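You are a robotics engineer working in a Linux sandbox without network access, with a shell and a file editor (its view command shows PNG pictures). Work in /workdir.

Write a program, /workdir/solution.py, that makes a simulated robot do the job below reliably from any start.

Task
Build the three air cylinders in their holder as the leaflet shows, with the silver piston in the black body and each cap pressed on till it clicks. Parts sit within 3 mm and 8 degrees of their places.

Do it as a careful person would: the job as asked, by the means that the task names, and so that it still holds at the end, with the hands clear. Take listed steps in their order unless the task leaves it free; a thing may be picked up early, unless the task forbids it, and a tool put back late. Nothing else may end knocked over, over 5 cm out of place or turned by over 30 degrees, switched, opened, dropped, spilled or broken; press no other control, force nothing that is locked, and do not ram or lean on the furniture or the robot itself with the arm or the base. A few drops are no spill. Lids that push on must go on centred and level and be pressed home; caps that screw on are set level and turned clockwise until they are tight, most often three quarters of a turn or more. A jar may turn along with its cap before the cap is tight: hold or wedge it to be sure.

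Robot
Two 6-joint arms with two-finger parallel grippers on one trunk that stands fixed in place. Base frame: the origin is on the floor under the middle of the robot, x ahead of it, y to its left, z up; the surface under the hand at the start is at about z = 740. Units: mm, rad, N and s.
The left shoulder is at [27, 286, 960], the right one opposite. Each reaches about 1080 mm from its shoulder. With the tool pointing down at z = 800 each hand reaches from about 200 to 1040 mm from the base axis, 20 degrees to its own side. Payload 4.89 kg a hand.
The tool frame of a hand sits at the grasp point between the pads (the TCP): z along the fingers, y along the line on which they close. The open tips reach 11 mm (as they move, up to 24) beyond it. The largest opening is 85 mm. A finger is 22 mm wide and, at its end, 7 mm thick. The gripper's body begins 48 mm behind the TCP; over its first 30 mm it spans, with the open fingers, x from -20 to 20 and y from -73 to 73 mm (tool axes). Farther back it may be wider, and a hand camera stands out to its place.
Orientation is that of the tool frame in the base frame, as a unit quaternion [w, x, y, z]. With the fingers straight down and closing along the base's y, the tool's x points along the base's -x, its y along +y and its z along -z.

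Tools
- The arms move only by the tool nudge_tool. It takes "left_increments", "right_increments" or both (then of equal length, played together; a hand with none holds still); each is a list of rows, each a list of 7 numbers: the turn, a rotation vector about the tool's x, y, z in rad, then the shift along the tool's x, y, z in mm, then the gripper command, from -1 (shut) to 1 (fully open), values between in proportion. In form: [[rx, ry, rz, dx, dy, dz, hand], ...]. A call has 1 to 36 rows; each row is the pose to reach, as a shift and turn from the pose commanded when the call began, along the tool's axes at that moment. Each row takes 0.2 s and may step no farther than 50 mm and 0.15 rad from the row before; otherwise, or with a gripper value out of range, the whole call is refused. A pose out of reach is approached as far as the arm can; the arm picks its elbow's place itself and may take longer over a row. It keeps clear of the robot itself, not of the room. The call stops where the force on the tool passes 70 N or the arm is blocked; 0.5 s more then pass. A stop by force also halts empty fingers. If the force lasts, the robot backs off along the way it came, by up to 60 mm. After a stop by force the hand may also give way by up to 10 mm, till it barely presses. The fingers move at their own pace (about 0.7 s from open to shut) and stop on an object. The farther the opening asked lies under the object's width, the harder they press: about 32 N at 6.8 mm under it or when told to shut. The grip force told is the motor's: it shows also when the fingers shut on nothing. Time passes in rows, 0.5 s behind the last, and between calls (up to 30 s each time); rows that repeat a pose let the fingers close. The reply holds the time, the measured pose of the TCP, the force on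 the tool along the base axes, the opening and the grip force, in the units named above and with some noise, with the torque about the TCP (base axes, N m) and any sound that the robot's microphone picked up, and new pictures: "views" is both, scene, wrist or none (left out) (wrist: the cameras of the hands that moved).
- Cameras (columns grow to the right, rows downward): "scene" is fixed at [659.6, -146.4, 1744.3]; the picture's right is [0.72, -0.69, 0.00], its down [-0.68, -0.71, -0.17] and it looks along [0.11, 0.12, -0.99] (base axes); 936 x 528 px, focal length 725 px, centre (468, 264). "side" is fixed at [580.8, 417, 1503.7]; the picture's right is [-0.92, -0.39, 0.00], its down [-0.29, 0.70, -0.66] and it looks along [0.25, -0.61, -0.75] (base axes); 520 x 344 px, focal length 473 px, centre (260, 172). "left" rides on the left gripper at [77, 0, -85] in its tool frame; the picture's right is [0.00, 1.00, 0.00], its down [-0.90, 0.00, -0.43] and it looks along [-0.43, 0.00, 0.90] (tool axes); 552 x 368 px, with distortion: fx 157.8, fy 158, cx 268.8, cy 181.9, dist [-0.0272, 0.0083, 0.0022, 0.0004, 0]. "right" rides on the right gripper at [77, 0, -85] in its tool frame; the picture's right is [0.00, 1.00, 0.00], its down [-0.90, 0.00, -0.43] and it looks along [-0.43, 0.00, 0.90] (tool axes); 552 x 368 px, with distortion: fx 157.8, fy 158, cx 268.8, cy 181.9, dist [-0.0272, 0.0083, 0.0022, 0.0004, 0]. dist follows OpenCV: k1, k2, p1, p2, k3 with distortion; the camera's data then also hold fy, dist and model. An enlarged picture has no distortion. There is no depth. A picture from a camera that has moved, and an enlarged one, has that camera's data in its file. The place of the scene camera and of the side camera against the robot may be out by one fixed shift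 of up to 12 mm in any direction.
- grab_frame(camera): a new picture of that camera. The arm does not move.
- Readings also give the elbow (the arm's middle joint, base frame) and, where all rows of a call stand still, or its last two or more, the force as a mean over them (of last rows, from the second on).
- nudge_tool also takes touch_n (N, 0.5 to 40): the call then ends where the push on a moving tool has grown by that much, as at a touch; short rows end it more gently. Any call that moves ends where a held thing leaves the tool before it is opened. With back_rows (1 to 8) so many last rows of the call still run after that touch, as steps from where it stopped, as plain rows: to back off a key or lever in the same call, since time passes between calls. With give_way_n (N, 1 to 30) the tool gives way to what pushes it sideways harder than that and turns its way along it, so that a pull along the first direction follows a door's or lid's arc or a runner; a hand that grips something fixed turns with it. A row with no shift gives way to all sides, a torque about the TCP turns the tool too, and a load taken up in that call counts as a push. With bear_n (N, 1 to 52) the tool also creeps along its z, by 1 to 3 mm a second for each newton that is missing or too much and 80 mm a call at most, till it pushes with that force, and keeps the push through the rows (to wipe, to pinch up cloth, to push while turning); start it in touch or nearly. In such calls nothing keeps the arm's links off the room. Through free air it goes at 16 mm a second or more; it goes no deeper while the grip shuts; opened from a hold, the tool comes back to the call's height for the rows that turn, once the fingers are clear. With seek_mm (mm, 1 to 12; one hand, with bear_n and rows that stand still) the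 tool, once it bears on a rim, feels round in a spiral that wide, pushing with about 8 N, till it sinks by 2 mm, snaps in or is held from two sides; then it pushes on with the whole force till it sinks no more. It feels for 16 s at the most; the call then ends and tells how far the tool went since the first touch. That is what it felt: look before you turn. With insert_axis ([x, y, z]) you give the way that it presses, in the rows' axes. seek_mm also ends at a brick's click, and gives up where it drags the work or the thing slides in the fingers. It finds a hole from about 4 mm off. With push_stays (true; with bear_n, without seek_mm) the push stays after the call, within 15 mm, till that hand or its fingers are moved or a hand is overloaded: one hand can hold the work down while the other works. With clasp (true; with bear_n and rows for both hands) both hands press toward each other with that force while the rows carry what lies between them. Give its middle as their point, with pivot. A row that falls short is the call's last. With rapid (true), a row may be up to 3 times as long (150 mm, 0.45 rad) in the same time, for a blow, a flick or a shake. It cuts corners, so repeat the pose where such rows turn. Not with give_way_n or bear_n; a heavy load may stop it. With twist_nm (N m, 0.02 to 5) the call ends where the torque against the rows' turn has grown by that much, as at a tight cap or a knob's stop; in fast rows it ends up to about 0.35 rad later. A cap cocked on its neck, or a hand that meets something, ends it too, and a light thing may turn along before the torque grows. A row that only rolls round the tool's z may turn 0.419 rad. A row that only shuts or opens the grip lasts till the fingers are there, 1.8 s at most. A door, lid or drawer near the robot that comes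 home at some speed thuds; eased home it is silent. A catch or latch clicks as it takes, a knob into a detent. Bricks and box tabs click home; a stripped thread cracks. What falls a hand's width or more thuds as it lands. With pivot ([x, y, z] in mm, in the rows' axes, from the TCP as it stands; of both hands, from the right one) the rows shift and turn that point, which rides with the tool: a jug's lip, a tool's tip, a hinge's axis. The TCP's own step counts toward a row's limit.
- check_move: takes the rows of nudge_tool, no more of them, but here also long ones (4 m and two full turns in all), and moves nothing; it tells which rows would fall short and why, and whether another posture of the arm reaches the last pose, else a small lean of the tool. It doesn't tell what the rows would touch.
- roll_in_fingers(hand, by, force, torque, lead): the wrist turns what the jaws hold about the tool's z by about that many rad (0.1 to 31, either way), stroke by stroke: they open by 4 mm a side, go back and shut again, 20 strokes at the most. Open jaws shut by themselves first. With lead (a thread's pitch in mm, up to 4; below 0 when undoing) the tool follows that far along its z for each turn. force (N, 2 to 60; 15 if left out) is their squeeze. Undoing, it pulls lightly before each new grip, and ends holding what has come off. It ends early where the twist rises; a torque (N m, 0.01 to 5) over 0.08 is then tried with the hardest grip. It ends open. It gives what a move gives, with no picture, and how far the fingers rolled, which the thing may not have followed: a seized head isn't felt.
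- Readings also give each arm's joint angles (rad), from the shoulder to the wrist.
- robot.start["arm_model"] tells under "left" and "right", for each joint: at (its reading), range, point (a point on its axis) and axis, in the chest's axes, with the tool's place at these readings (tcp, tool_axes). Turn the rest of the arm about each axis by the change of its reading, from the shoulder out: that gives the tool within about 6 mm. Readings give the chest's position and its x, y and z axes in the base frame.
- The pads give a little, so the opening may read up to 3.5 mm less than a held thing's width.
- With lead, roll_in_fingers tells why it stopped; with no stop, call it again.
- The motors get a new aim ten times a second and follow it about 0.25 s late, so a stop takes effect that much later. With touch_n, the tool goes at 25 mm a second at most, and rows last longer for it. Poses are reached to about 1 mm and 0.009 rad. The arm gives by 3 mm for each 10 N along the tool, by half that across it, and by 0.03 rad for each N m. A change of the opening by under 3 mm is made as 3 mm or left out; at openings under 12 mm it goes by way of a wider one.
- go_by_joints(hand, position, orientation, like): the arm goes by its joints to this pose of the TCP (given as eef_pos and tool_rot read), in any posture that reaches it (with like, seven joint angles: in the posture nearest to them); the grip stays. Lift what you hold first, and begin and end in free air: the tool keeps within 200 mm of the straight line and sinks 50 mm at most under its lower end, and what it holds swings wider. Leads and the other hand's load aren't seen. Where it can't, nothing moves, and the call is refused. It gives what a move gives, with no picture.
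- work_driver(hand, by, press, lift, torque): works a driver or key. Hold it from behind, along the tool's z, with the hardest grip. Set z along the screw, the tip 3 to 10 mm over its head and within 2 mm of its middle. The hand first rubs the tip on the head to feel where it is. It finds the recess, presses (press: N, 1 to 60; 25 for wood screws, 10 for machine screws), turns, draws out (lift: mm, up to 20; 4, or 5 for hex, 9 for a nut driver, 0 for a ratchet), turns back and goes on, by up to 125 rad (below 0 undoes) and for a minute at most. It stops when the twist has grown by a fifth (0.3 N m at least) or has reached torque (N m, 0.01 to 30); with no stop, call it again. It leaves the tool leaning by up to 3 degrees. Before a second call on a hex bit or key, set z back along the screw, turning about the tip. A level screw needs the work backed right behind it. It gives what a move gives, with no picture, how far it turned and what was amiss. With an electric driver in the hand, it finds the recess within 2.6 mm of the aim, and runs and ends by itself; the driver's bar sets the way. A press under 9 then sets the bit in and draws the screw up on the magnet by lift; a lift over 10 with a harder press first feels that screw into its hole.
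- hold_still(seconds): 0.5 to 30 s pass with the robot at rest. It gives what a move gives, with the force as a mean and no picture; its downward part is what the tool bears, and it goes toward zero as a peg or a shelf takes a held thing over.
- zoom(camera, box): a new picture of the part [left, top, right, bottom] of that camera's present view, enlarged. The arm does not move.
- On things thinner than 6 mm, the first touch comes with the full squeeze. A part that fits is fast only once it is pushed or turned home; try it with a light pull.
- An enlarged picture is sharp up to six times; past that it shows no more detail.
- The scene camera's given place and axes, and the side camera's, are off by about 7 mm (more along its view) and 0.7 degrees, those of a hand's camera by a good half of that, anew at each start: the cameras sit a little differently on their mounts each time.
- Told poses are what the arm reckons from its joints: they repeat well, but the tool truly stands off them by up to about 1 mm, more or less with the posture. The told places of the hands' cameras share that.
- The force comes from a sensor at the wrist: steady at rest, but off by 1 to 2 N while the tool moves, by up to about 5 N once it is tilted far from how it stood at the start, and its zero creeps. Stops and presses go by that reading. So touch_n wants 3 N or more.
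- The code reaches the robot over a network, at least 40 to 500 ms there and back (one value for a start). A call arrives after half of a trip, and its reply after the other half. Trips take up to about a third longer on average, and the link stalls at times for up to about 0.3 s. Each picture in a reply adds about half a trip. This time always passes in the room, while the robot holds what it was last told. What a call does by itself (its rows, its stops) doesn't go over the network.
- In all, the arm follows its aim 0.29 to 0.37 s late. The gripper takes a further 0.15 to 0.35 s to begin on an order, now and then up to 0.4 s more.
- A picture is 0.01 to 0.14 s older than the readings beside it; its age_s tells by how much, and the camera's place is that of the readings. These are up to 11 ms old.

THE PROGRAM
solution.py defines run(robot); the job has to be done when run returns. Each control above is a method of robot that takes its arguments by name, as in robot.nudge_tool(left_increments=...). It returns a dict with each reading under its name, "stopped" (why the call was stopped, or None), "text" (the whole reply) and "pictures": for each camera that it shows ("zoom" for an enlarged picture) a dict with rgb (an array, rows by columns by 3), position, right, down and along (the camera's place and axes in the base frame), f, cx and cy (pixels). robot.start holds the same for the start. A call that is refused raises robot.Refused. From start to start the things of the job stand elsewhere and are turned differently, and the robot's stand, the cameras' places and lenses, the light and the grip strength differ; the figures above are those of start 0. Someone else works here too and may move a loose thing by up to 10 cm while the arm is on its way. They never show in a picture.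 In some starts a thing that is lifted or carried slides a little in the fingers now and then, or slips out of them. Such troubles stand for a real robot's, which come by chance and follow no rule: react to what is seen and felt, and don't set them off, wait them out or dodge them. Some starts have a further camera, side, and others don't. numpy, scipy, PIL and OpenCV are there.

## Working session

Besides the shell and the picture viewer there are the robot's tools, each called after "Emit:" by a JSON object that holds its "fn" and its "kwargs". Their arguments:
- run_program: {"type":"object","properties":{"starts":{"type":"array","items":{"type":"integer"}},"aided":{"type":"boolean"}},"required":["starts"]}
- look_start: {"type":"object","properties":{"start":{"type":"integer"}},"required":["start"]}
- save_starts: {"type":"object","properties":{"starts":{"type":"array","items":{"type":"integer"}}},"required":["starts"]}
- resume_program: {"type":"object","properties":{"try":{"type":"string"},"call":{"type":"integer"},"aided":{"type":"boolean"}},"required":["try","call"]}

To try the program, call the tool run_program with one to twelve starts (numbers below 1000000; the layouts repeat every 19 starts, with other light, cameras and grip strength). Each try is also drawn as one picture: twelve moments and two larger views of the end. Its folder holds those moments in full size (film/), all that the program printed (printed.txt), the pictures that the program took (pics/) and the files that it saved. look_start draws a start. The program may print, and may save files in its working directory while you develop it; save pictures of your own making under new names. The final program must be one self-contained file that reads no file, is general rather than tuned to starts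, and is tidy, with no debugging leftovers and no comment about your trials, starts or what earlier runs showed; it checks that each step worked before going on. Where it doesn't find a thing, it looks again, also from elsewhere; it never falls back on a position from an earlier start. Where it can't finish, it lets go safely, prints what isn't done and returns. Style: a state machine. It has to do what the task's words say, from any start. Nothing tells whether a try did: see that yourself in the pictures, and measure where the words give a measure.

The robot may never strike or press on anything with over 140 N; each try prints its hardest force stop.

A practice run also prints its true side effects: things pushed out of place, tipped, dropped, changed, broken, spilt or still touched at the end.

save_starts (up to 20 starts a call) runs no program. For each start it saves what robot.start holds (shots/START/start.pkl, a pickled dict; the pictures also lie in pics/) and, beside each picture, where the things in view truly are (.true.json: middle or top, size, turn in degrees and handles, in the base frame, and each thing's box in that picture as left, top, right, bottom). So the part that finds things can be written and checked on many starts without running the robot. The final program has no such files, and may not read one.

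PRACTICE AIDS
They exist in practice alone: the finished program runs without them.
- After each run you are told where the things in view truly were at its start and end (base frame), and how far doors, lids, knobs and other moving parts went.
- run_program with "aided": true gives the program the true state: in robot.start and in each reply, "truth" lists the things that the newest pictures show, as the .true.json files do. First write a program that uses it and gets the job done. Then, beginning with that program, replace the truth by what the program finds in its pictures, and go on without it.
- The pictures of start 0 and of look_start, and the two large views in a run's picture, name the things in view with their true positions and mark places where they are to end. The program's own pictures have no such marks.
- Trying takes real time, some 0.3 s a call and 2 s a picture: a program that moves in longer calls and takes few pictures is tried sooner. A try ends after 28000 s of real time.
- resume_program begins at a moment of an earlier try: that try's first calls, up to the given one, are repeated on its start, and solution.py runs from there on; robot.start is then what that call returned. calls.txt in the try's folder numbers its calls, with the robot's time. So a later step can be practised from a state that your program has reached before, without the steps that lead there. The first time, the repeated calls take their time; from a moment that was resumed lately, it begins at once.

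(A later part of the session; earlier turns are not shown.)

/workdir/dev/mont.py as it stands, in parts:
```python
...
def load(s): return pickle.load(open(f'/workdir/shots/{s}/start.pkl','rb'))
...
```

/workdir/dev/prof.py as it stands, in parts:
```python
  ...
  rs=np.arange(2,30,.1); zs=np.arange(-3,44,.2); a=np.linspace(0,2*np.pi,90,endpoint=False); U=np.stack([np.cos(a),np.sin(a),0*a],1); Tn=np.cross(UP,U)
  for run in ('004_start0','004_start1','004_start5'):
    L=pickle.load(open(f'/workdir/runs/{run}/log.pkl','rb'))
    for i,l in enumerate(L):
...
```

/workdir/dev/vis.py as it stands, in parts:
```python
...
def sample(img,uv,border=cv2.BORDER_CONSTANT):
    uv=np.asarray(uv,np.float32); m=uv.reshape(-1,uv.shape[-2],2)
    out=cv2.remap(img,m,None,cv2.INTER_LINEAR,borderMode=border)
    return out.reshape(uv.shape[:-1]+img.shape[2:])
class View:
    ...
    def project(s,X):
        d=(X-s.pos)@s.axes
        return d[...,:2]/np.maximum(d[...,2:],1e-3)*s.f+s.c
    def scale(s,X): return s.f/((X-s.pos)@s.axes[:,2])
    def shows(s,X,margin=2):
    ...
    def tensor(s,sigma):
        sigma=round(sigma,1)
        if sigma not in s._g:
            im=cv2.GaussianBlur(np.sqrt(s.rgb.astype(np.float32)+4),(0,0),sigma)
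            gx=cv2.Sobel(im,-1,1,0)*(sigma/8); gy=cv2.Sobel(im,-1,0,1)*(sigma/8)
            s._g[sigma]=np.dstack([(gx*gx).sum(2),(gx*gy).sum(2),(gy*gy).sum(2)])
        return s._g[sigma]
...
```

View /workdir/out/a.png

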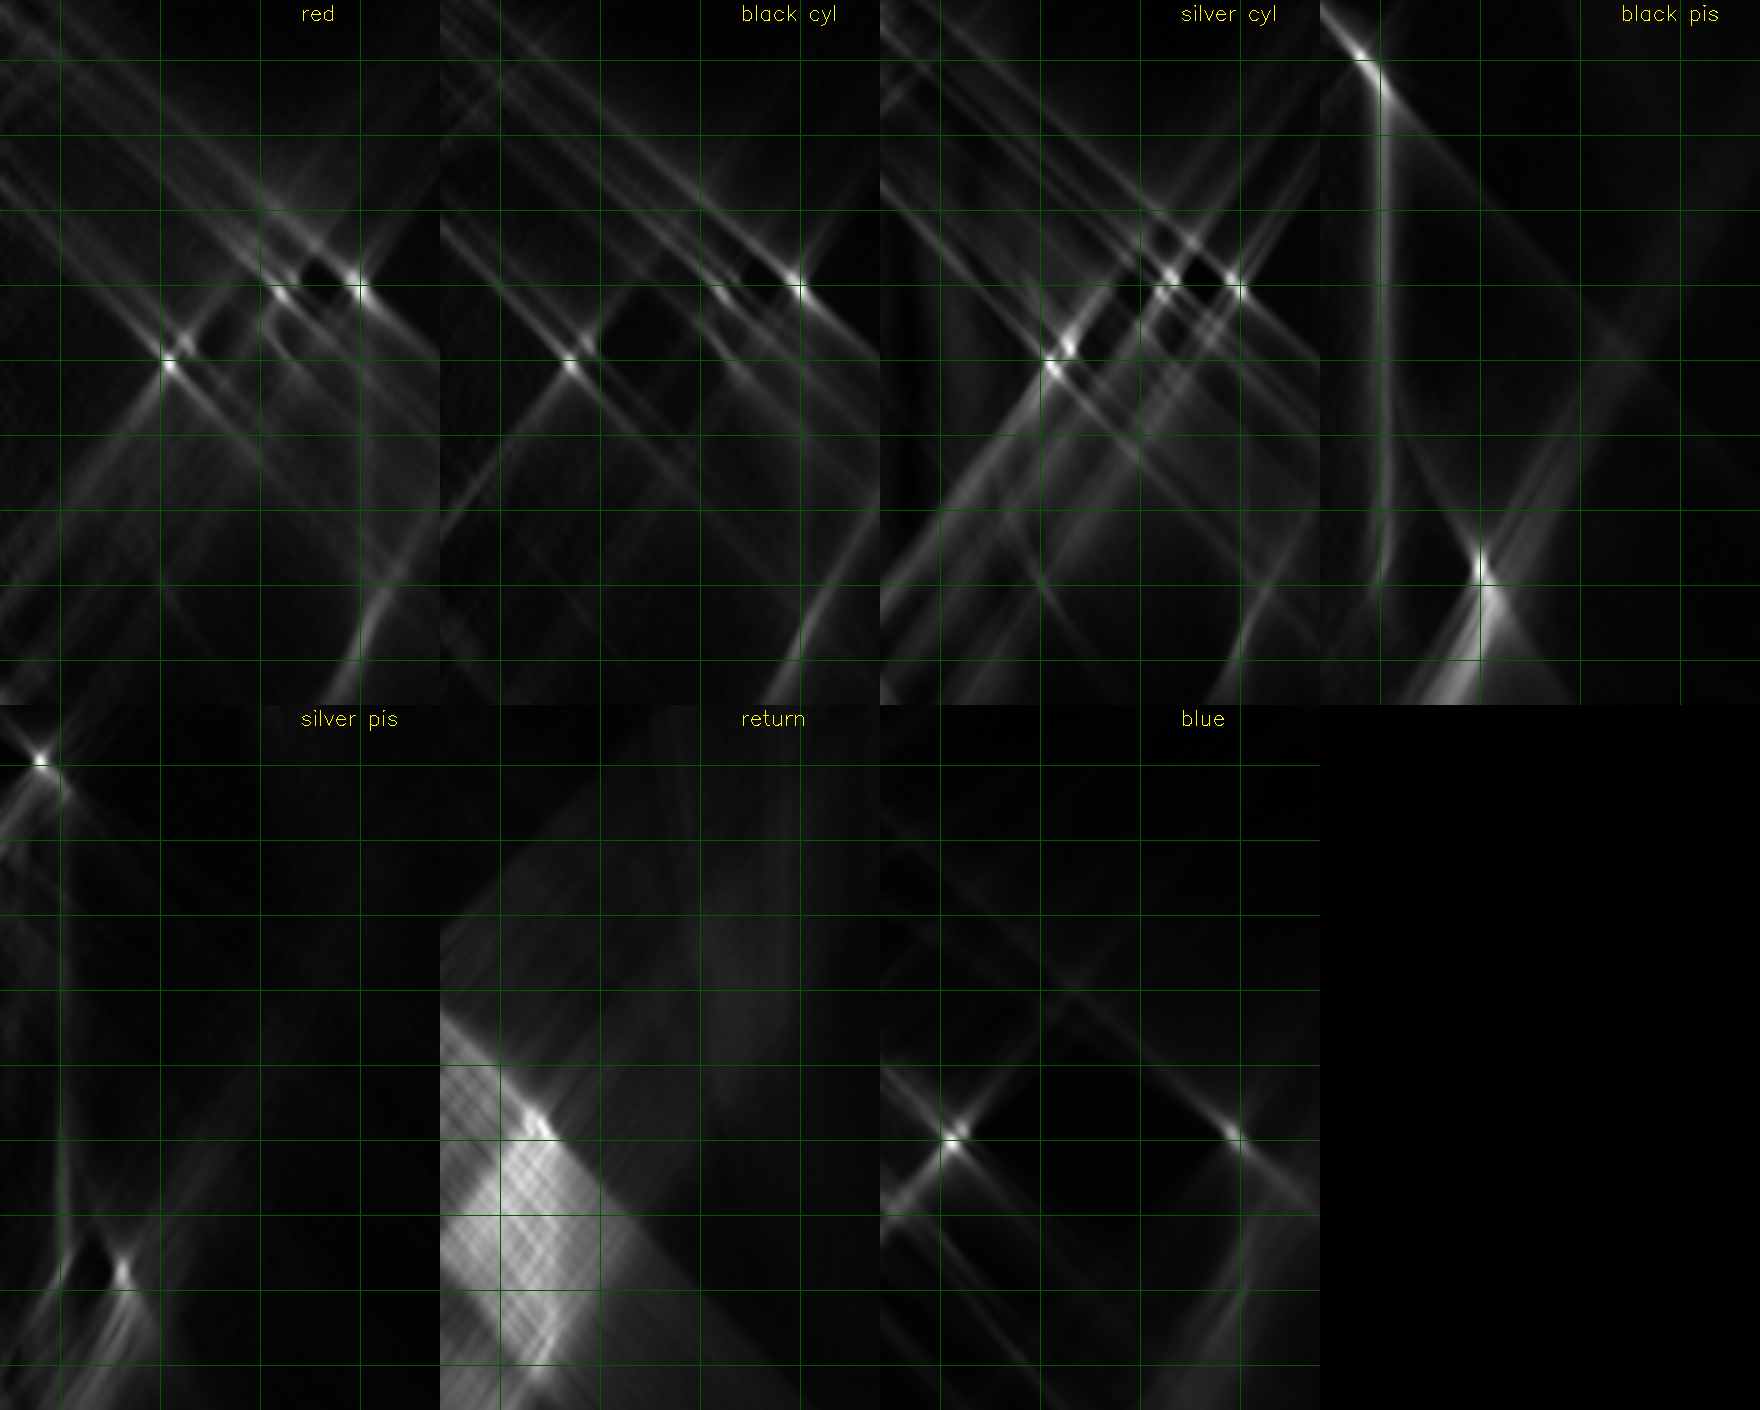

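```bash
cd /workdir/dev; cat > feat.py <<'E'
import pickle
from vis import *
rows=[]
for run in ('004_start0','004_start1','004_start5'):
    L=pickle.load(open(f'/workdir/runs/{run}/log.pkl','rb'))
    xs=np.arange(1080,580,-1.5); ys=np.arange(340,-620,-1.5)
    X=np.stack(np.broadcast_arrays(xs[:,None],ys[None],748),-1).astype(float)
    im=np.zeros(X.shape,np.float32); F=np.zeros(X.shape,np.float32)
    for l in L:
        if l['tag']!='scenez': continue
        v=View(l['pic']); ok=v.shows(X,0); k=v.scale(np.array([830,-100,740.]))
        lg=np.log(cv2.GaussianBlur(v.rgb.astype(np.float32),(0,0),k*.7)+8)
        c=lg[...,0]-lg[...,1]; c=c-cv2.medianBlur(np.clip(c*200+128,0,255).astype(np.uint8),int(k*25)*2+1)/200.+.64
        J=v.tensor(1.0); e=np.sqrt(cv2.GaussianBlur(J[...,0]+J[...,2],(0,0),k*1.5))
        f=np.dstack([c*2000+60,e*600,e*600]).astype(np.float32)
        im[ok]=sample(v.rgb,v.project(X))[ok]; F[ok]=sample(f,v.project(X))[ok]
    rows.append(np.hstack([im[...,::-1],np.repeat(F[...,:1],3,2),np.repeat(F[...,1:2],3,2)]))
cv2.imwrite('/workdir/out/a.png',np.clip(np.vstack(rows),0,255).astype(np.uint8))
E
python3 feat.py
```

```text
(no output)
```

View /workdir/out/a.png

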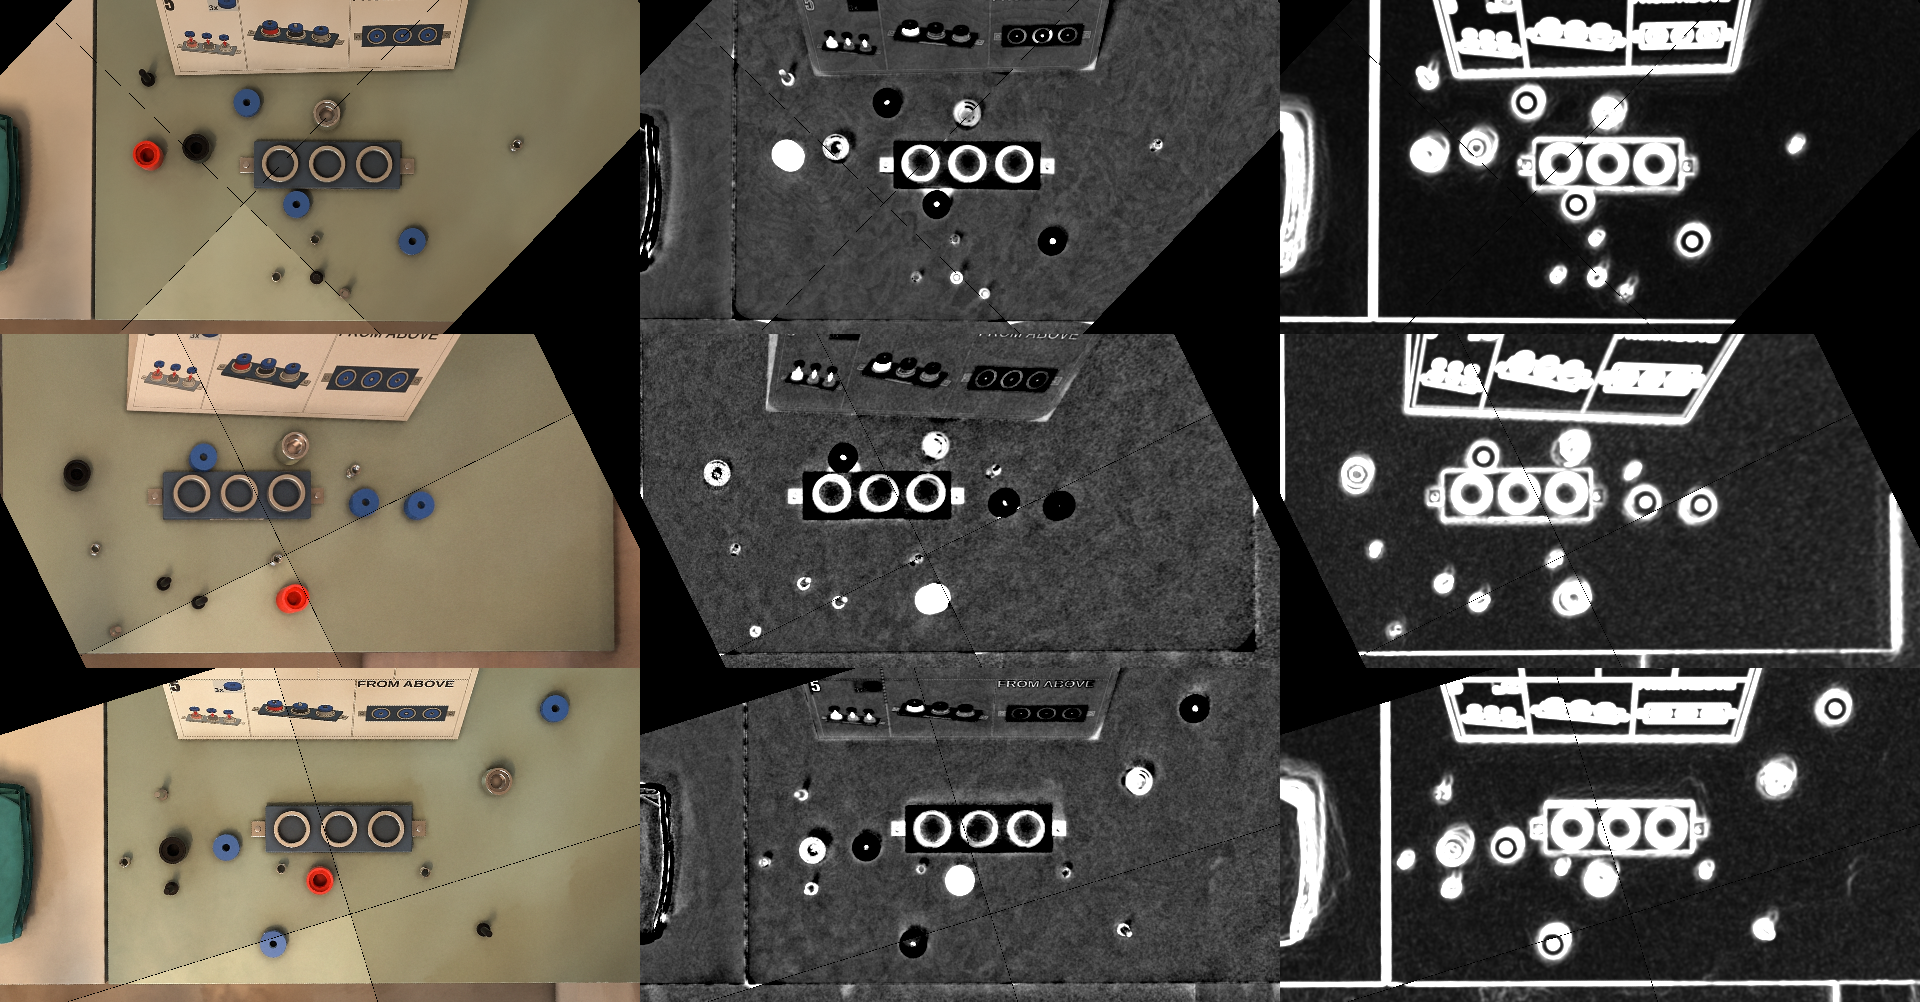

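```bash
cd /workdir; ls -la . dev runs; cat dev/core1.py
```

```text
.:
total 48
drwxr-xr-x  8 agent agent  4096 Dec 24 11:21 .
drwxr-xr-x 22 root  root   4096 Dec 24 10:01 ..
drwxr-xr-x  2 agent agent  4096 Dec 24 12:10 dev
drwxr-xr-x  2 agent agent  4096 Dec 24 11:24 out
drwxr-xr-x  2 agent agent  4096 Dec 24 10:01 pics
drwxr-xr-x  7 agent agent  4096 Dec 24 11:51 runs
drwxr-xr-x 21 agent agent  4096 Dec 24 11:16 shots
-rw-r--r--  1 agent agent 12524 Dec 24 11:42 solution.py
drwxr-xr-x  3 agent agent  4096 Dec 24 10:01 start0

dev:
total 76
drwxr-xr-x 2 agent agent 4096 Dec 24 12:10 .
drwxr-xr-x 8 agent agent 4096 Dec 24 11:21 ..
-rw-r--r-- 1 agent agent 1904 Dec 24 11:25 base.py
-rw-r--r-- 1 agent agent 2500 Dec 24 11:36 cal0.py
-rw-r--r-- 1 agent agent 6902 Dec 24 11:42 core1.py
-rw-r--r-- 1 agent agent  928 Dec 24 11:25 e1.py
-rw-r--r-- 1 agent agent 5622 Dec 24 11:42 e2.py
-rw-r--r-- 1 agent agent 1092 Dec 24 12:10 feat.py
-rw-r--r-- 1 agent agent  704 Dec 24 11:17 lay.py
-rw-r--r-- 1 agent agent 1079 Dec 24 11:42 mock0.py
-rw-r--r-- 1 agent agent  792 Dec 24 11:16 mont.py
-rw-r--r-- 1 agent agent  783 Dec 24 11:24 ortho.py
-rw-r--r-- 1 agent agent 2476 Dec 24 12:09 prof.py
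-rw-r--r-- 1 agent agent 1622 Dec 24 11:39 reach.py
-rw-r--r-- 1 agent agent  731 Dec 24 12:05 sheet.py
-rw-r--r-- 1 agent agent 6185 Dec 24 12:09 vis.py

runs:
total 28
drwxr-xr-x 7 agent agent 4096 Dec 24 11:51 .
drwxr-xr-x 8 agent agent 4096 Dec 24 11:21 ..
drwxr-xr-x 4 agent agent 4096 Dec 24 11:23 002_start0
drwxr-xr-x 4 agent agent 4096 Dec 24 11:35 003_start0
drwxr-xr-x 4 agent agent 4096 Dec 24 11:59 004_start0
drwxr-xr-x 4 agent agent 4096 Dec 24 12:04 004_start1
drwxr-xr-x 4 agent agent 4096 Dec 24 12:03 004_start5
import math, pickle, time
import cv2
import numpy as np
from scipy import ndimage
from scipy.optimize import least_squares
from scipy.spatial.transform import Rotation
np.set_printoptions(suppress=True,precision=2,linewidth=200)
UP = np.array([0., 0., 1.])
TABLE_Z=740.
RING_Z=756.
def unit(v):
    v=np.asarray(v,float); return v/np.linalg.norm(v,axis=-1,keepdims=True)
def turn(v): return Rotation.from_rotvec(v).as_matrix()
def tool_axes(yaw,lean=0.):
    return turn(UP*yaw)@turn([0,-lean,0])@np.diag([-1.,1.,-1.])
def tip_reach(gap):
    return float(np.interp(gap,[0,8,14,20,30,40,50,60,85],[24.3,24.5,24.4,24.2,23.5,22.5,21.0,18.9,11.2]))
class View:
    def __init__(s,pic,fix=np.zeros(6)):
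        s.pic=pic; s.rgb=pic['rgb']; s.f=pic['f']; s.c=np.array([pic['cx'],pic['cy']])
        s.told_axes=Rotation.from_matrix(np.stack([pic['right'],pic['down'],pic['along']],1)).as_matrix()
        s.told_pos=np.array(pic['position'],float); s.correct(fix)
    def correct(s,fix):
        s.pos=s.told_pos+s.told_axes@fix[:3]; s.axes=s.told_axes@turn(fix[3:])
    def project(s,X):
        d=(X-s.pos)@s.axes
        return d[...,:2]/np.maximum(d[...,2:],1e-3)*s.f+s.c
    def flat(s,z,lo,hi,mm):
        xs=np.arange(lo[0],hi[0],mm); ys=np.arange(lo[1],hi[1],mm)
        X=np.stack(np.broadcast_arrays(xs[:,None],ys[None],z),-1).astype(float)
        uv=s.project(X).astype(np.float32)
        return X,cv2.remap(s.rgb,uv[...,0],uv[...,1],cv2.INTER_LINEAR,borderMode=cv2.BORDER_REPLICATE)
def find_holder(view,lo,hi,mm,angles):
    X,im=view.flat(RING_Z,lo,hi,mm)
    g=np.log(im[...,0].astype(np.float32)+10)
    n=int(34/mm); r=mm*np.hypot(*np.mgrid[-n:n+1,-n:n+1])
    def m(a,b): k=((r>=a)&(r<b)).astype(np.float32); return cv2.filter2D(g,-1,k/k.sum())
    s=m(21.5,26.5)-np.maximum(m(0,18),m(29,33))
    best=(-9,)
    for a in angles:
        d=70/mm*np.array([np.cos(a),-np.sin(a)])
        sh=lambda d:cv2.warpAffine(s,np.float32([[1,0,d[0]],[0,1,d[1]]]),s.shape[::-1])
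        t=s+sh(d)+sh(-d); i,j=np.unravel_index(t.argmax(),t.shape)
        if t[i,j]>best[0]: best=(t[i,j],X[i,j,0],X[i,j,1],a)
    return best
th=np.linspace(0,2*np.pi,72,endpoint=False); U=np.stack([np.cos(th),np.sin(th),0*th],1)
def seats(h,z=0): return np.array([[h[0]-k*70*np.sin(h[2]),h[1]+k*70*np.cos(h[2]),z] for k in (1,0,-1)])
def ring_pts(h):
    out=[];nn=[]
    for c in seats(h,h[3]):
        out+=[c+U*20.58-0.8*UP,c+U*26.98]; nn+=[U,-U]
    return np.vstack(out),np.vstack(nn)
def edges(v,X,N,span):
    g=cv2.GaussianBlur(v.rgb[...,0].astype(np.float32),(0,0),0.8)
    a=v.project(X); t=unit(v.project(X+0.1*np.cross(N,UP))-a)
    n=np.stack([t[:,1],-t[:,0]],1); b=v.project(X+0.1*N)-a; n*=np.sign((n*b).sum(1))[:,None]
    s=np.arange(-span,span+.01,.5)
    q=a[:,None]+s[None,:,None]*n[:,None]
    val=ndimage.map_coordinates(g,[q[...,1],q[...,0]],order=1,cval=np.nan)
    d=np.nan_to_num(np.gradient(val,axis=1))
    i=np.clip(d.argmax(1),1,len(s)-2); r=np.arange(len(X))
    y0,y1,y2=d[r,i-1],d[r,i],d[r,i+1]
    off=s[i]+.5*np.clip(.5*(y0-y2)/(y0-2*y1+y2-1e-9),-1,1)
    ok=(y1>4)&np.isfinite(val).all(1)
    return a+off[:,None]*n,n,ok
LOG=[]
class Arm:
    def __init__(s,robot,side):
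        s.robot=robot; s.side=side; s.cmd=1.0; s.read(robot.start); s.fix=np.zeros(6)
        s.sign=1 if side=='left' else -1; s.base=np.array([60.,420.*s.sign,960.])
    def read(s,r):
        k=s.side; q=r[k+'_tool_rot']
        s.pos=np.array(r[k+'_eef_pos'],float); s.rot=Rotation.from_quat([*q[1:],q[0]]).as_matrix(); s.gap=r[k+'_finger_gap']; s.force=np.array(r.get(k+'_mean force',r[k+'_contact_force'])); s.last=r
    def bearing(s,p): return math.atan2(p[1]-s.base[1],p[0]-s.base[0])
    def stretch(s,p,R):
        w=p-242*R[:,2]-s.base; lat=-134*s.sign
        a=math.atan2(w[1],w[0])-math.asin(lat/np.hypot(*w[:2])); n=np.array([-math.sin(a),math.cos(a),0])
        return np.linalg.norm(w-lat*n-100*unit(np.cross(R[:,2],n)))
    def path(s,poses,gap=None,step=40,hold=0,**kw):
        if gap is not None: s.cmd=float(np.clip(gap/42.5-1,-1,1))
        rows=[]; last=np.zeros(6)
        for p,R in poses:
            x=np.r_[Rotation.from_matrix(s.rot.T@R).as_rotvec(),s.rot.T@(p-s.pos)]
            d=x-last; n=max(1,math.ceil(max(np.linalg.norm(d[3:])/step,np.linalg.norm(d[:3])/0.14)))
            rows+=[[*map(float,last+d*(i+1)/n),s.cmd] for i in range(n)]; last=x
        rows+=[rows[-1]]*hold
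        r=s.robot.nudge_tool(**{s.side+'_increments':rows},**kw); s.read(r); return r
    def move(s,p=None,R=None,**kw):
        return s.path([(s.pos if p is None else np.array(p,float),s.rot if R is None else R)],**kw)
    def shot(s,X,half,tag='',**info):
        c=s.pos+s.rot@[77,0,-85]; M=s.rot@np.array([[0,-.9026,-.4305],[1,0,0],[0,-.4305,.9026]])
        d=M.T@(np.array(X,float)-c)
        u,v=268.8+157.8*d[0]/d[2],181.9+158*d[1]/d[2]
        h=max(157.8*half/d[2],31); w=h*1.5
        r=s.robot.zoom(camera=s.side,box=[int(max(0,u-w)),int(max(0,v-h)),int(min(552,u+w)),int(min(368,v+h))])
        z=r['pictures']['zoom']
        LOG.append(dict(tag=tag,pic=z,pos=s.pos.copy(),rot=s.rot.copy(),gap=s.gap,side=s.side,truth=r.get('truth'),fix=s.fix.copy(),X=np.array(X),**info))
        return View(z,s.fix)
    def say(s,t=''):
        r=s.last; extra=[l for l in r['text'].split('\n') if not l.startswith(('left_','right_','chest','time','left j','right j'))]
        print(f"{r['time']:6.1f} {t:12s}",s.pos,'gap',s.gap,'grip',r[s.side+'_grip_force'],'F',s.force,extra)
def dump(): pickle.dump(LOG,open('log.pkl','wb'))
def calibrate(a,h):
    C=np.array([h[0],h[1],RING_Z]); b=a.bearing(C); views=[]
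    for dy,up,lat in ((-1.1,80,0),(-0.3,70,55),(-0.1,150,0),(0.2,70,-55),(1.1,80,0)):
        yaw=b+dy; R=tool_axes(yaw); p=C+45*np.array([math.cos(yaw),math.sin(yaw),0])+up*UP+lat*R[:,1]
        while a.stretch(p,R)>803: p-=3*np.array([math.cos(b),math.sin(b),0])
        a.move(p,R,hold=1,gap=85); views.append(a.shot(C,85,'cal'))
    E=[]
    for v in views:
        sc,x,y,an=find_holder(v,C[:2]-[80,150],C[:2]+[80,150],1.,h[2]+np.radians([-2,-1,0,1,2]))
        hh=np.array([x,y,an,RING_Z])
        for span in (8,5,3):
            e,n,ok=edges(v,*ring_pts(hh),span)
            hh=least_squares(lambda q:((v.project(ring_pts(q)[0])-e)*n).sum(1)[ok],hh,loss='cauchy',f_scale=span/6,x_scale=[1,1,.01,1]).x
        E.append((e,n,ok)); print('  view',round(sc,2),hh,ok.sum())
    def res(x):
        out=[x[:3]/40,x[3:6]/.08]
        X=ring_pts([*x[6:9],RING_Z])[0]
        for v,(e,n,ok) in zip(views,E):
            v.correct(x[:6]); out.append(((v.project(X)-e)*n).sum(1)[ok])
        return np.concatenate(out)
    x=np.r_[np.zeros(6),hh[:3]]
    for fs in (5,.5): x=least_squares(res,x,loss='soft_l1' if fs>1 else 'cauchy',f_scale=fs,x_scale='jac').x
    a.fix=x[:6]; a.holder=x[6:]
    print(a.side,'fix',x[:3],x[3:6]*1000,'holder',x[6:8],x[8]*1000,'res',np.median(abs(res(x))))
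```

```bash
cd /workdir; cat dev/e2.py; cat dev/vis.py
```

```text
KINDS={'body':dict(w=40,open=56,low=13,h=25,seat=749),'piston':dict(w=10,open=28,low=26,h=40,seat=752),'spring':dict(w=14,open=30,low=6,h=16,seat=768),'cap':dict(w=40,open=56,low=6.5,h=15,seat=768)}
def truth(robot):
    return [t for t in robot.grab_frame(camera='scene')['truth'] if 'shirt' not in t['name']]
def tcp_for(foot,k,R,lean):
    # lowest finger corner is k['low'] over the foot
    g=np.array([0,0,tip_reach(k['w'])-6]); drop=6*math.cos(lean)+11*math.sin(lean)
    return foot+UP*(k['low']+drop)-R@g
def clearance(xy,yaw,k,others,h):
    u=np.array([-math.sin(yaw),math.cos(yaw)]); v=np.array([math.cos(yaw),math.sin(yaw)])
    P=np.array([xy+sg*u*a+v*b for sg in(-1,1) for a in (k['w']/2+3,k['open']/2,k['open']/2+12) for b in(-11,0,11)])
    c=min([np.linalg.norm(P-o['centre'][:2],axis=1).min()-o['size'][0]/2 for o in others]+[20])
    d=np.abs(P-h[:2])-[36,112]
    return min(c,np.linalg.norm(np.maximum(d,0),axis=1).min())
def run(robot):
    try: main(robot)
    finally: dump()
def main(robot):
    t0=time.time()
    arms={k:Arm(robot,k) for k in('left','right')}
    def park(a): a.path([(np.r_[a.pos[:2],max(a.pos[2],900)],a.rot),(np.array([400,330*a.sign,980]),tool_axes(0))],step=48)
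    for a in arms.values(): park(a); a.say('park')
    r=robot.grab_frame(camera='scene'); sv=View(r['pictures']['scene']); LOG.append(dict(tag='scene',pic=sv.pic,truth=r['truth']))
    T=[t for t in r['truth'] if 'shirt' not in t['name'] and 'leaf' not in t['name']]
    sc,*h=find_holder(sv,(560,-600),(1100,400),2.,np.radians(np.arange(-30,31,2))); print('holder',sc,h,len(T))
    for u in (0,468):
        for v in (0,264):
            r=robot.zoom(camera='scene',box=[u,v,u+468,v+264]); LOG.append(dict(tag='scenez',pic=r['pictures']['zoom'],truth=r.get('truth')))
    for a in arms.values():
        calibrate(a,h)
        if a.side=='left': park(a)
    a=arms['right']; S=seats(a.holder); R=tool_axes(0)
    a.move(S[2]+UP*800,R,gap=8,hold=2); a.move(S[2]+UP*765,R,step=2,touch_n=4); a.say('floor')
    P=S[2]+UP*820
    a.move(P,R,hold=1)
    def err(): return a.pos-P,Rotation.from_matrix(a.rot@R.T).as_rotvec()*1000
    for i in range(3): a.read(robot.hold_still(seconds=0.5)); print('still',*err())
    for i in range(5): a.move(P,R,hold=1); print('corr',*err())
    for i in range(4): P=P+[0.3,0,0]; a.move(a.pos+[0.3,0,0]); print('rel',*err())
    for i in range(4): P=P-[0,0,5]; a.move(a.pos-[0,0,5]); print('down',*err())
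    print('wall',time.time()-t0)
    jobs=[('body','red cyl',0),('body','black cyl',1),('body','silver cyl',2),('piston','black pis',0),('piston','silver pis',1),('piston','black pis',2)]+[('spring','return',i) for i in range(3)]+[('cap','blue',i) for i in range(3)]
    cur=a
    for kind,name,si in jobs:
        k=KINDS[kind]; best=None
        for t in T:
            if not t['name'].startswith(name): continue
            foot=np.r_[t['centre'][:2],740.]; others=[o for o in T if o is not t]
            for a in arms.values():
                seat=seats(a.holder,k['seat'])[si]
                for lean in np.radians(np.arange(0,33,3)):
                    Rs=tool_axes(a.bearing(seat),lean)
                    if a.stretch(tcp_for(seat+45*UP,k,Rs,lean),Rs)>806: continue
                    for dy in np.radians(np.arange(-90,91,10)):
                        yaw=a.bearing(foot)+dy; Rp=tool_axes(yaw,lean)
                        if a.stretch(tcp_for(foot+50*UP,k,Rp,lean),Rp)>806: continue
                        c=np.degrees(lean)+abs(dy)*2+3*max(0,8-clearance(foot[:2],yaw,k,others,a.holder))+(a is not cur)
                        if best is None or c<best[0]: best=(c,t,a,lean,Rp,Rs,foot,seat)
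        if best is None: print('NO PLAN',name); continue
        c,t,a,lean,Rp,Rs,foot,seat=best; T=[o for o in T if o is not t]
        print('==',name,si,a.side,'lean',round(np.degrees(lean)),'cost',round(c,1),foot,seat,'wall',round(time.time()-t0))
        info=dict(kind=kind,name=t['name'],si=si,lean=lean,foot=foot,seat=seat)
        if a is not cur: park(cur); cur=a
        g=tcp_for(foot,k,Rp,lean); hi=lambda p:np.r_[p[:2],max(p[2],850)]
        fwd=-Rp[:,0]*[1,1,0]; top=hi(g)+fwd*70
        while a.stretch(top,Rp)>808 and np.linalg.norm(top-hi(g))>5: top-=4*fwd
        a.path([(hi(a.pos),a.rot),(top,Rp)],gap=k['open'],hold=1); a.shot(foot+UP*k['h']/2,35,'top',**info)
        pre=g+UP*(k['h']-k['low']+10)
        a.path([(hi(g),Rp),(pre,Rp)],hold=1); a.shot(foot+UP*k['h']/2,30,'pre',**info)
        a.move(g,Rp,step=5,touch_n=5); a.say('at grasp')
        a.move(gap=k['w']-8); a.say('closed'); off=a.rot.T@(foot-a.pos)
        a.move(hi(g),Rp,step=25); a.say('lifted'); a.shot(a.pos+a.rot@off+UP*k['h']/2,30,'held',off=off,**info)
        goal=seat-Rs@off; above={'body':15,'piston':28,'spring':28,'cap':30}[kind]
        a.path([(hi(goal),Rs),(goal+UP*above,Rs)],step=30,hold=1)
        a.move(goal+UP*above,Rs,hold=1); print('   err',a.pos-goal-UP*above); a.shot(seat+UP*(above+5),35,'over',off=off,**info)
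        a.move(goal-UP*6,Rs,step=2,touch_n=4); a.say('touch'); print('   foot',a.pos+a.rot@off-seat)
        if kind=='cap':
            a.move(hold=8,bear_n=28,insert_axis=list(map(float,a.rot.T@-UP))); a.say('press'); print('   foot',a.pos+a.rot@off-seat)
        a.shot(seat+UP*10,35,'in',off=off,**info)
        a.move(gap=k['open']); a.say('open')
        a.move(a.pos+UP*40,step=15); a.shot(seat+UP*10,35,'after',**info)
        print('   truth',[(o['name'],o['centre'],o['tilt'],o['foot_top_z']) for o in LOG[-1]['truth'] if np.linalg.norm(o['centre'][:2]-seat[:2])<25])
        dump()
    park(cur); print('wall',time.time()-t0)
import math
import cv2
import numpy as np
from scipy import ndimage
from scipy.optimize import least_squares
from scipy.spatial.transform import Rotation
UP = np.array([0., 0., 1.])
def unit(v):
    v=np.asarray(v,float); return v/np.maximum(np.linalg.norm(v,axis=-1,keepdims=True),1e-9)
def turn(v): return Rotation.from_rotvec(v).as_matrix()
def tip_reach(gap):
    return float(np.interp(gap,[0,8,14,20,30,40,50,60,85],[24.3,24.5,24.4,24.2,23.5,22.5,21.0,18.9,11.2]))
def sample(img,uv,border=cv2.BORDER_CONSTANT):
    uv=np.asarray(uv,np.float32); m=uv.reshape(-1,uv.shape[-2],2)
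    out=cv2.remap(img,m,None,cv2.INTER_LINEAR,borderMode=border)
    return out.reshape(uv.shape[:-1]+img.shape[2:])
class View:
    def __init__(s,pic,fix=np.zeros(6),hand=None):
        s.rgb=pic['rgb']; s.f=pic['f']; s.c=np.array([pic['cx'],pic['cy']]); s.hand=hand
        s.told_axes=Rotation.from_matrix(np.stack([pic['right'],pic['down'],pic['along']],1)).as_matrix()
        s.told_pos=np.array(pic['position'],float); s.correct(fix); s._g={}
    def correct(s,fix):
        s.pos=s.told_pos+s.told_axes@fix[:3]; s.axes=s.told_axes@turn(fix[3:])
    def project(s,X):
        d=(X-s.pos)@s.axes
        return d[...,:2]/np.maximum(d[...,2:],1e-3)*s.f+s.c
    def scale(s,X): return s.f/((X-s.pos)@s.axes[:,2])
    def shows(s,X,margin=2):
        uv=s.project(X); h,w=s.rgb.shape[:2]
        ok=(uv>margin).all(-1)&(uv[...,0]<w-1-margin)&(uv[...,1]<h-1-margin)
        if s.hand is not None:
            pos,rot,gap=s.hand; tip=tip_reach(gap)
            eye=(s.pos-pos)@rot; d=(X-pos)@rot-eye
            for lo,hi in (((-11.5,gap/2-.8,-20),(11.5,gap/2+9,tip+.7)),((-9,gap/2+5,-40),(9,gap/2+16,tip-7)),((-15,gap/2-.8,-70),(15,gap/2+50,tip-35)),((-25,0,-200),(25,75,-40))):
                for m in (1,-1):
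                    with np.errstate(divide='ignore',invalid='ignore'):
                        a=(np.array(lo)*[1,m,1]-eye)/d; b=(np.array(hi)*[1,m,1]-eye)/d
                    t0=np.minimum(a,b).max(-1); t1=np.maximum(a,b).min(-1)
                    ok&=~((t0<t1)&(t0<1)&(t1>0))
        return ok
    def tensor(s,sigma):
        sigma=round(sigma,1)
        if sigma not in s._g:
            im=cv2.GaussianBlur(np.sqrt(s.rgb.astype(np.float32)+4),(0,0),sigma)
            gx=cv2.Sobel(im,-1,1,0)*(sigma/8); gy=cv2.Sobel(im,-1,0,1)*(sigma/8)
            s._g[sigma]=np.dstack([(gx*gx).sum(2),(gx*gy).sum(2),(gy*gy).sum(2)])
        return s._g[sigma]
class Shape:
    def __init__(s,solids,rims,walls): s.solids,s.rims,s.walls=solids,rims,walls
class Thing:
    def __init__(s,shape,foot,axis=UP): s.shape,s.foot,s.axis=shape,np.array(foot,float),unit(axis)
    def hides(s,P,eye):
        p=P-s.foot; d=unit(eye-P); pz=p@s.axis; dz=d@s.axis; dz=np.where(abs(dz)<1e-6,1e-6,dz)
        p=p-pz[:,None]*s.axis; d=d-dz[:,None]*s.axis
        a=(d*d).sum(1)+1e-12; b=(p*d).sum(1); c=(p*p).sum(1); hid=np.zeros(len(P),bool)
        for ri,ro,z0,z1 in s.shape.solids:
            ta,tb=(z0-pz)/dz,(z1-pz)/dz; t0=np.maximum(np.minimum(ta,tb),0); t1=np.maximum(ta,tb)
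            r2=lambda t:(a*t+2*b)*t+c
            hid|=(t1>t0)&(r2(np.clip(-b/a,t0,t1))<ro**2)&(np.maximum(r2(t0),r2(t1))>ri**2)
        return hid
    def outline(s,view,step,others=()):
        e=view.pos-s.foot; e=e-s.axis*(e@s.axis); dist=np.linalg.norm(e)
        u=unit(e+1e-6*np.cross(s.axis,[.6,.8,.1])); v=np.cross(s.axis,u); P=[];T=[]
        for r,z in s.shape.rims:
            n=max(12,int(2*math.pi*r/step)); a=(np.arange(n)[:,None]+.5)*2*math.pi/n
            P.append(r*(np.cos(a)*u+np.sin(a)*v)+z*s.axis); T.append(np.cos(a)*v-np.sin(a)*u)
        for r,z0,z1 in s.shape.walls:
            if dist>1.2*r:
                c=r/dist; e=unit(view.pos-s.foot); n=int((z1-z0)*np.linalg.norm(np.cross(e,s.axis))/step)
                for sg in(1,-1):
                    z=z0+(z1-z0)*(np.arange(n)[:,None]+.5)/max(n,1)
                    P.append(r*(c*u+sg*math.sqrt(1-c*c)*v)+z*s.axis); T.append(np.tile(s.axis,(n,1)))
        P=np.vstack(P)+s.foot; T=np.vstack(T); ok=view.shows(P)
        for t in (s,*others): ok&=~t.hides(P,view.pos)
        P,T=P[ok],T[ok]; t=unit(view.project(P+.1*T)-view.project(P))
        return P,np.stack([t[:,1],-t[:,0]],1)
def across(J,n):
    return J[...,0]*n[:,0]**2+2*J[...,1]*n[:,0]*n[:,1]+J[...,2]*n[:,1]**2
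def support(view,P,n,shifts,blur,floor=0.05):
    J=view.tensor(max(0.8,blur*view.scale(P.mean(0))))
    J=sample(J,view.project(P+shifts[:,None])); tr=J[...,0]+J[...,2]
    return ((2*across(J,n)-tr)/(tr+floor**2)).mean(1)
def edge_points(view,P,n,span):
    k=view.scale(P.mean(0)); s=np.arange(-math.ceil(2*span*k)-1,math.ceil(2*span*k)+2)*.5
    uv=view.project(P); J=sample(view.tensor(1.0),uv+s[:,None,None]*n)
    g=np.sqrt(np.maximum(across(J,n),0)); tr=np.sqrt(J[...,0]+J[...,2])
    peak=(g[1:-1]>=g[:-2])&(g[1:-1]>g[2:])&(g[1:-1]>.85*tr[1:-1])
    w=peak*np.sqrt(g[1:-1])*np.exp(-(s[1:-1,None]/(span*k))**2)
    i=w.argmax(0)+1; j=np.arange(len(P)); a,b,c=g[i-1,j],g[i,j],g[i+1,j]
    off=s[i]+.25*np.clip((a-c)/np.minimum(a-2*b+c,-1e-9),-1,1)
    return uv+off[:,None]*n,(w.max(0)>0)*b/(b+.08)/k
def search(thing,views,radius,step,others=(),dirs=np.eye(3)[:2]):
    g=np.arange(-radius,radius+1e-6,step); S=np.stack(np.meshgrid(*[g]*len(dirs)),-1).reshape(-1,len(dirs))@dirs
    tot=0
    for v in views:
        P,n=thing.outline(v,1.5,others)
        if len(P)<10: continue
        tot=tot+support(v,P,n,S,step*.5)/len(views)
    i=np.argmax(tot); thing.foot=thing.foot+S[i]; return float(np.max(tot))
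def refine(thing,views,sigma=(5,5,.3),others=(),spans=(1.2,.7,.5)):
    home=thing.foot.copy()
    for span in spans:
        data=[]
        for v in views:
            P,n=thing.outline(v,.6,others)
            if len(P)>=10: data.append((v,P,n,*edge_points(v,P,n,span)))
        def res(d): return np.concatenate([((v.project(P+d)-e)*n).sum(1)*w for v,P,n,e,w in data]+[(thing.foot+d-home)/sigma*.3])
        r=least_squares(res,np.zeros(3),loss='soft_l1',f_scale=span/6); thing.foot=thing.foot+r.x
    w=np.concatenate([d[4]*d[0].scale(thing.foot) for d in data]); e=abs(r.fun[:-3])/np.maximum(w,1e-6)
    return float(((e<.25)*(w>.35)).mean())
```

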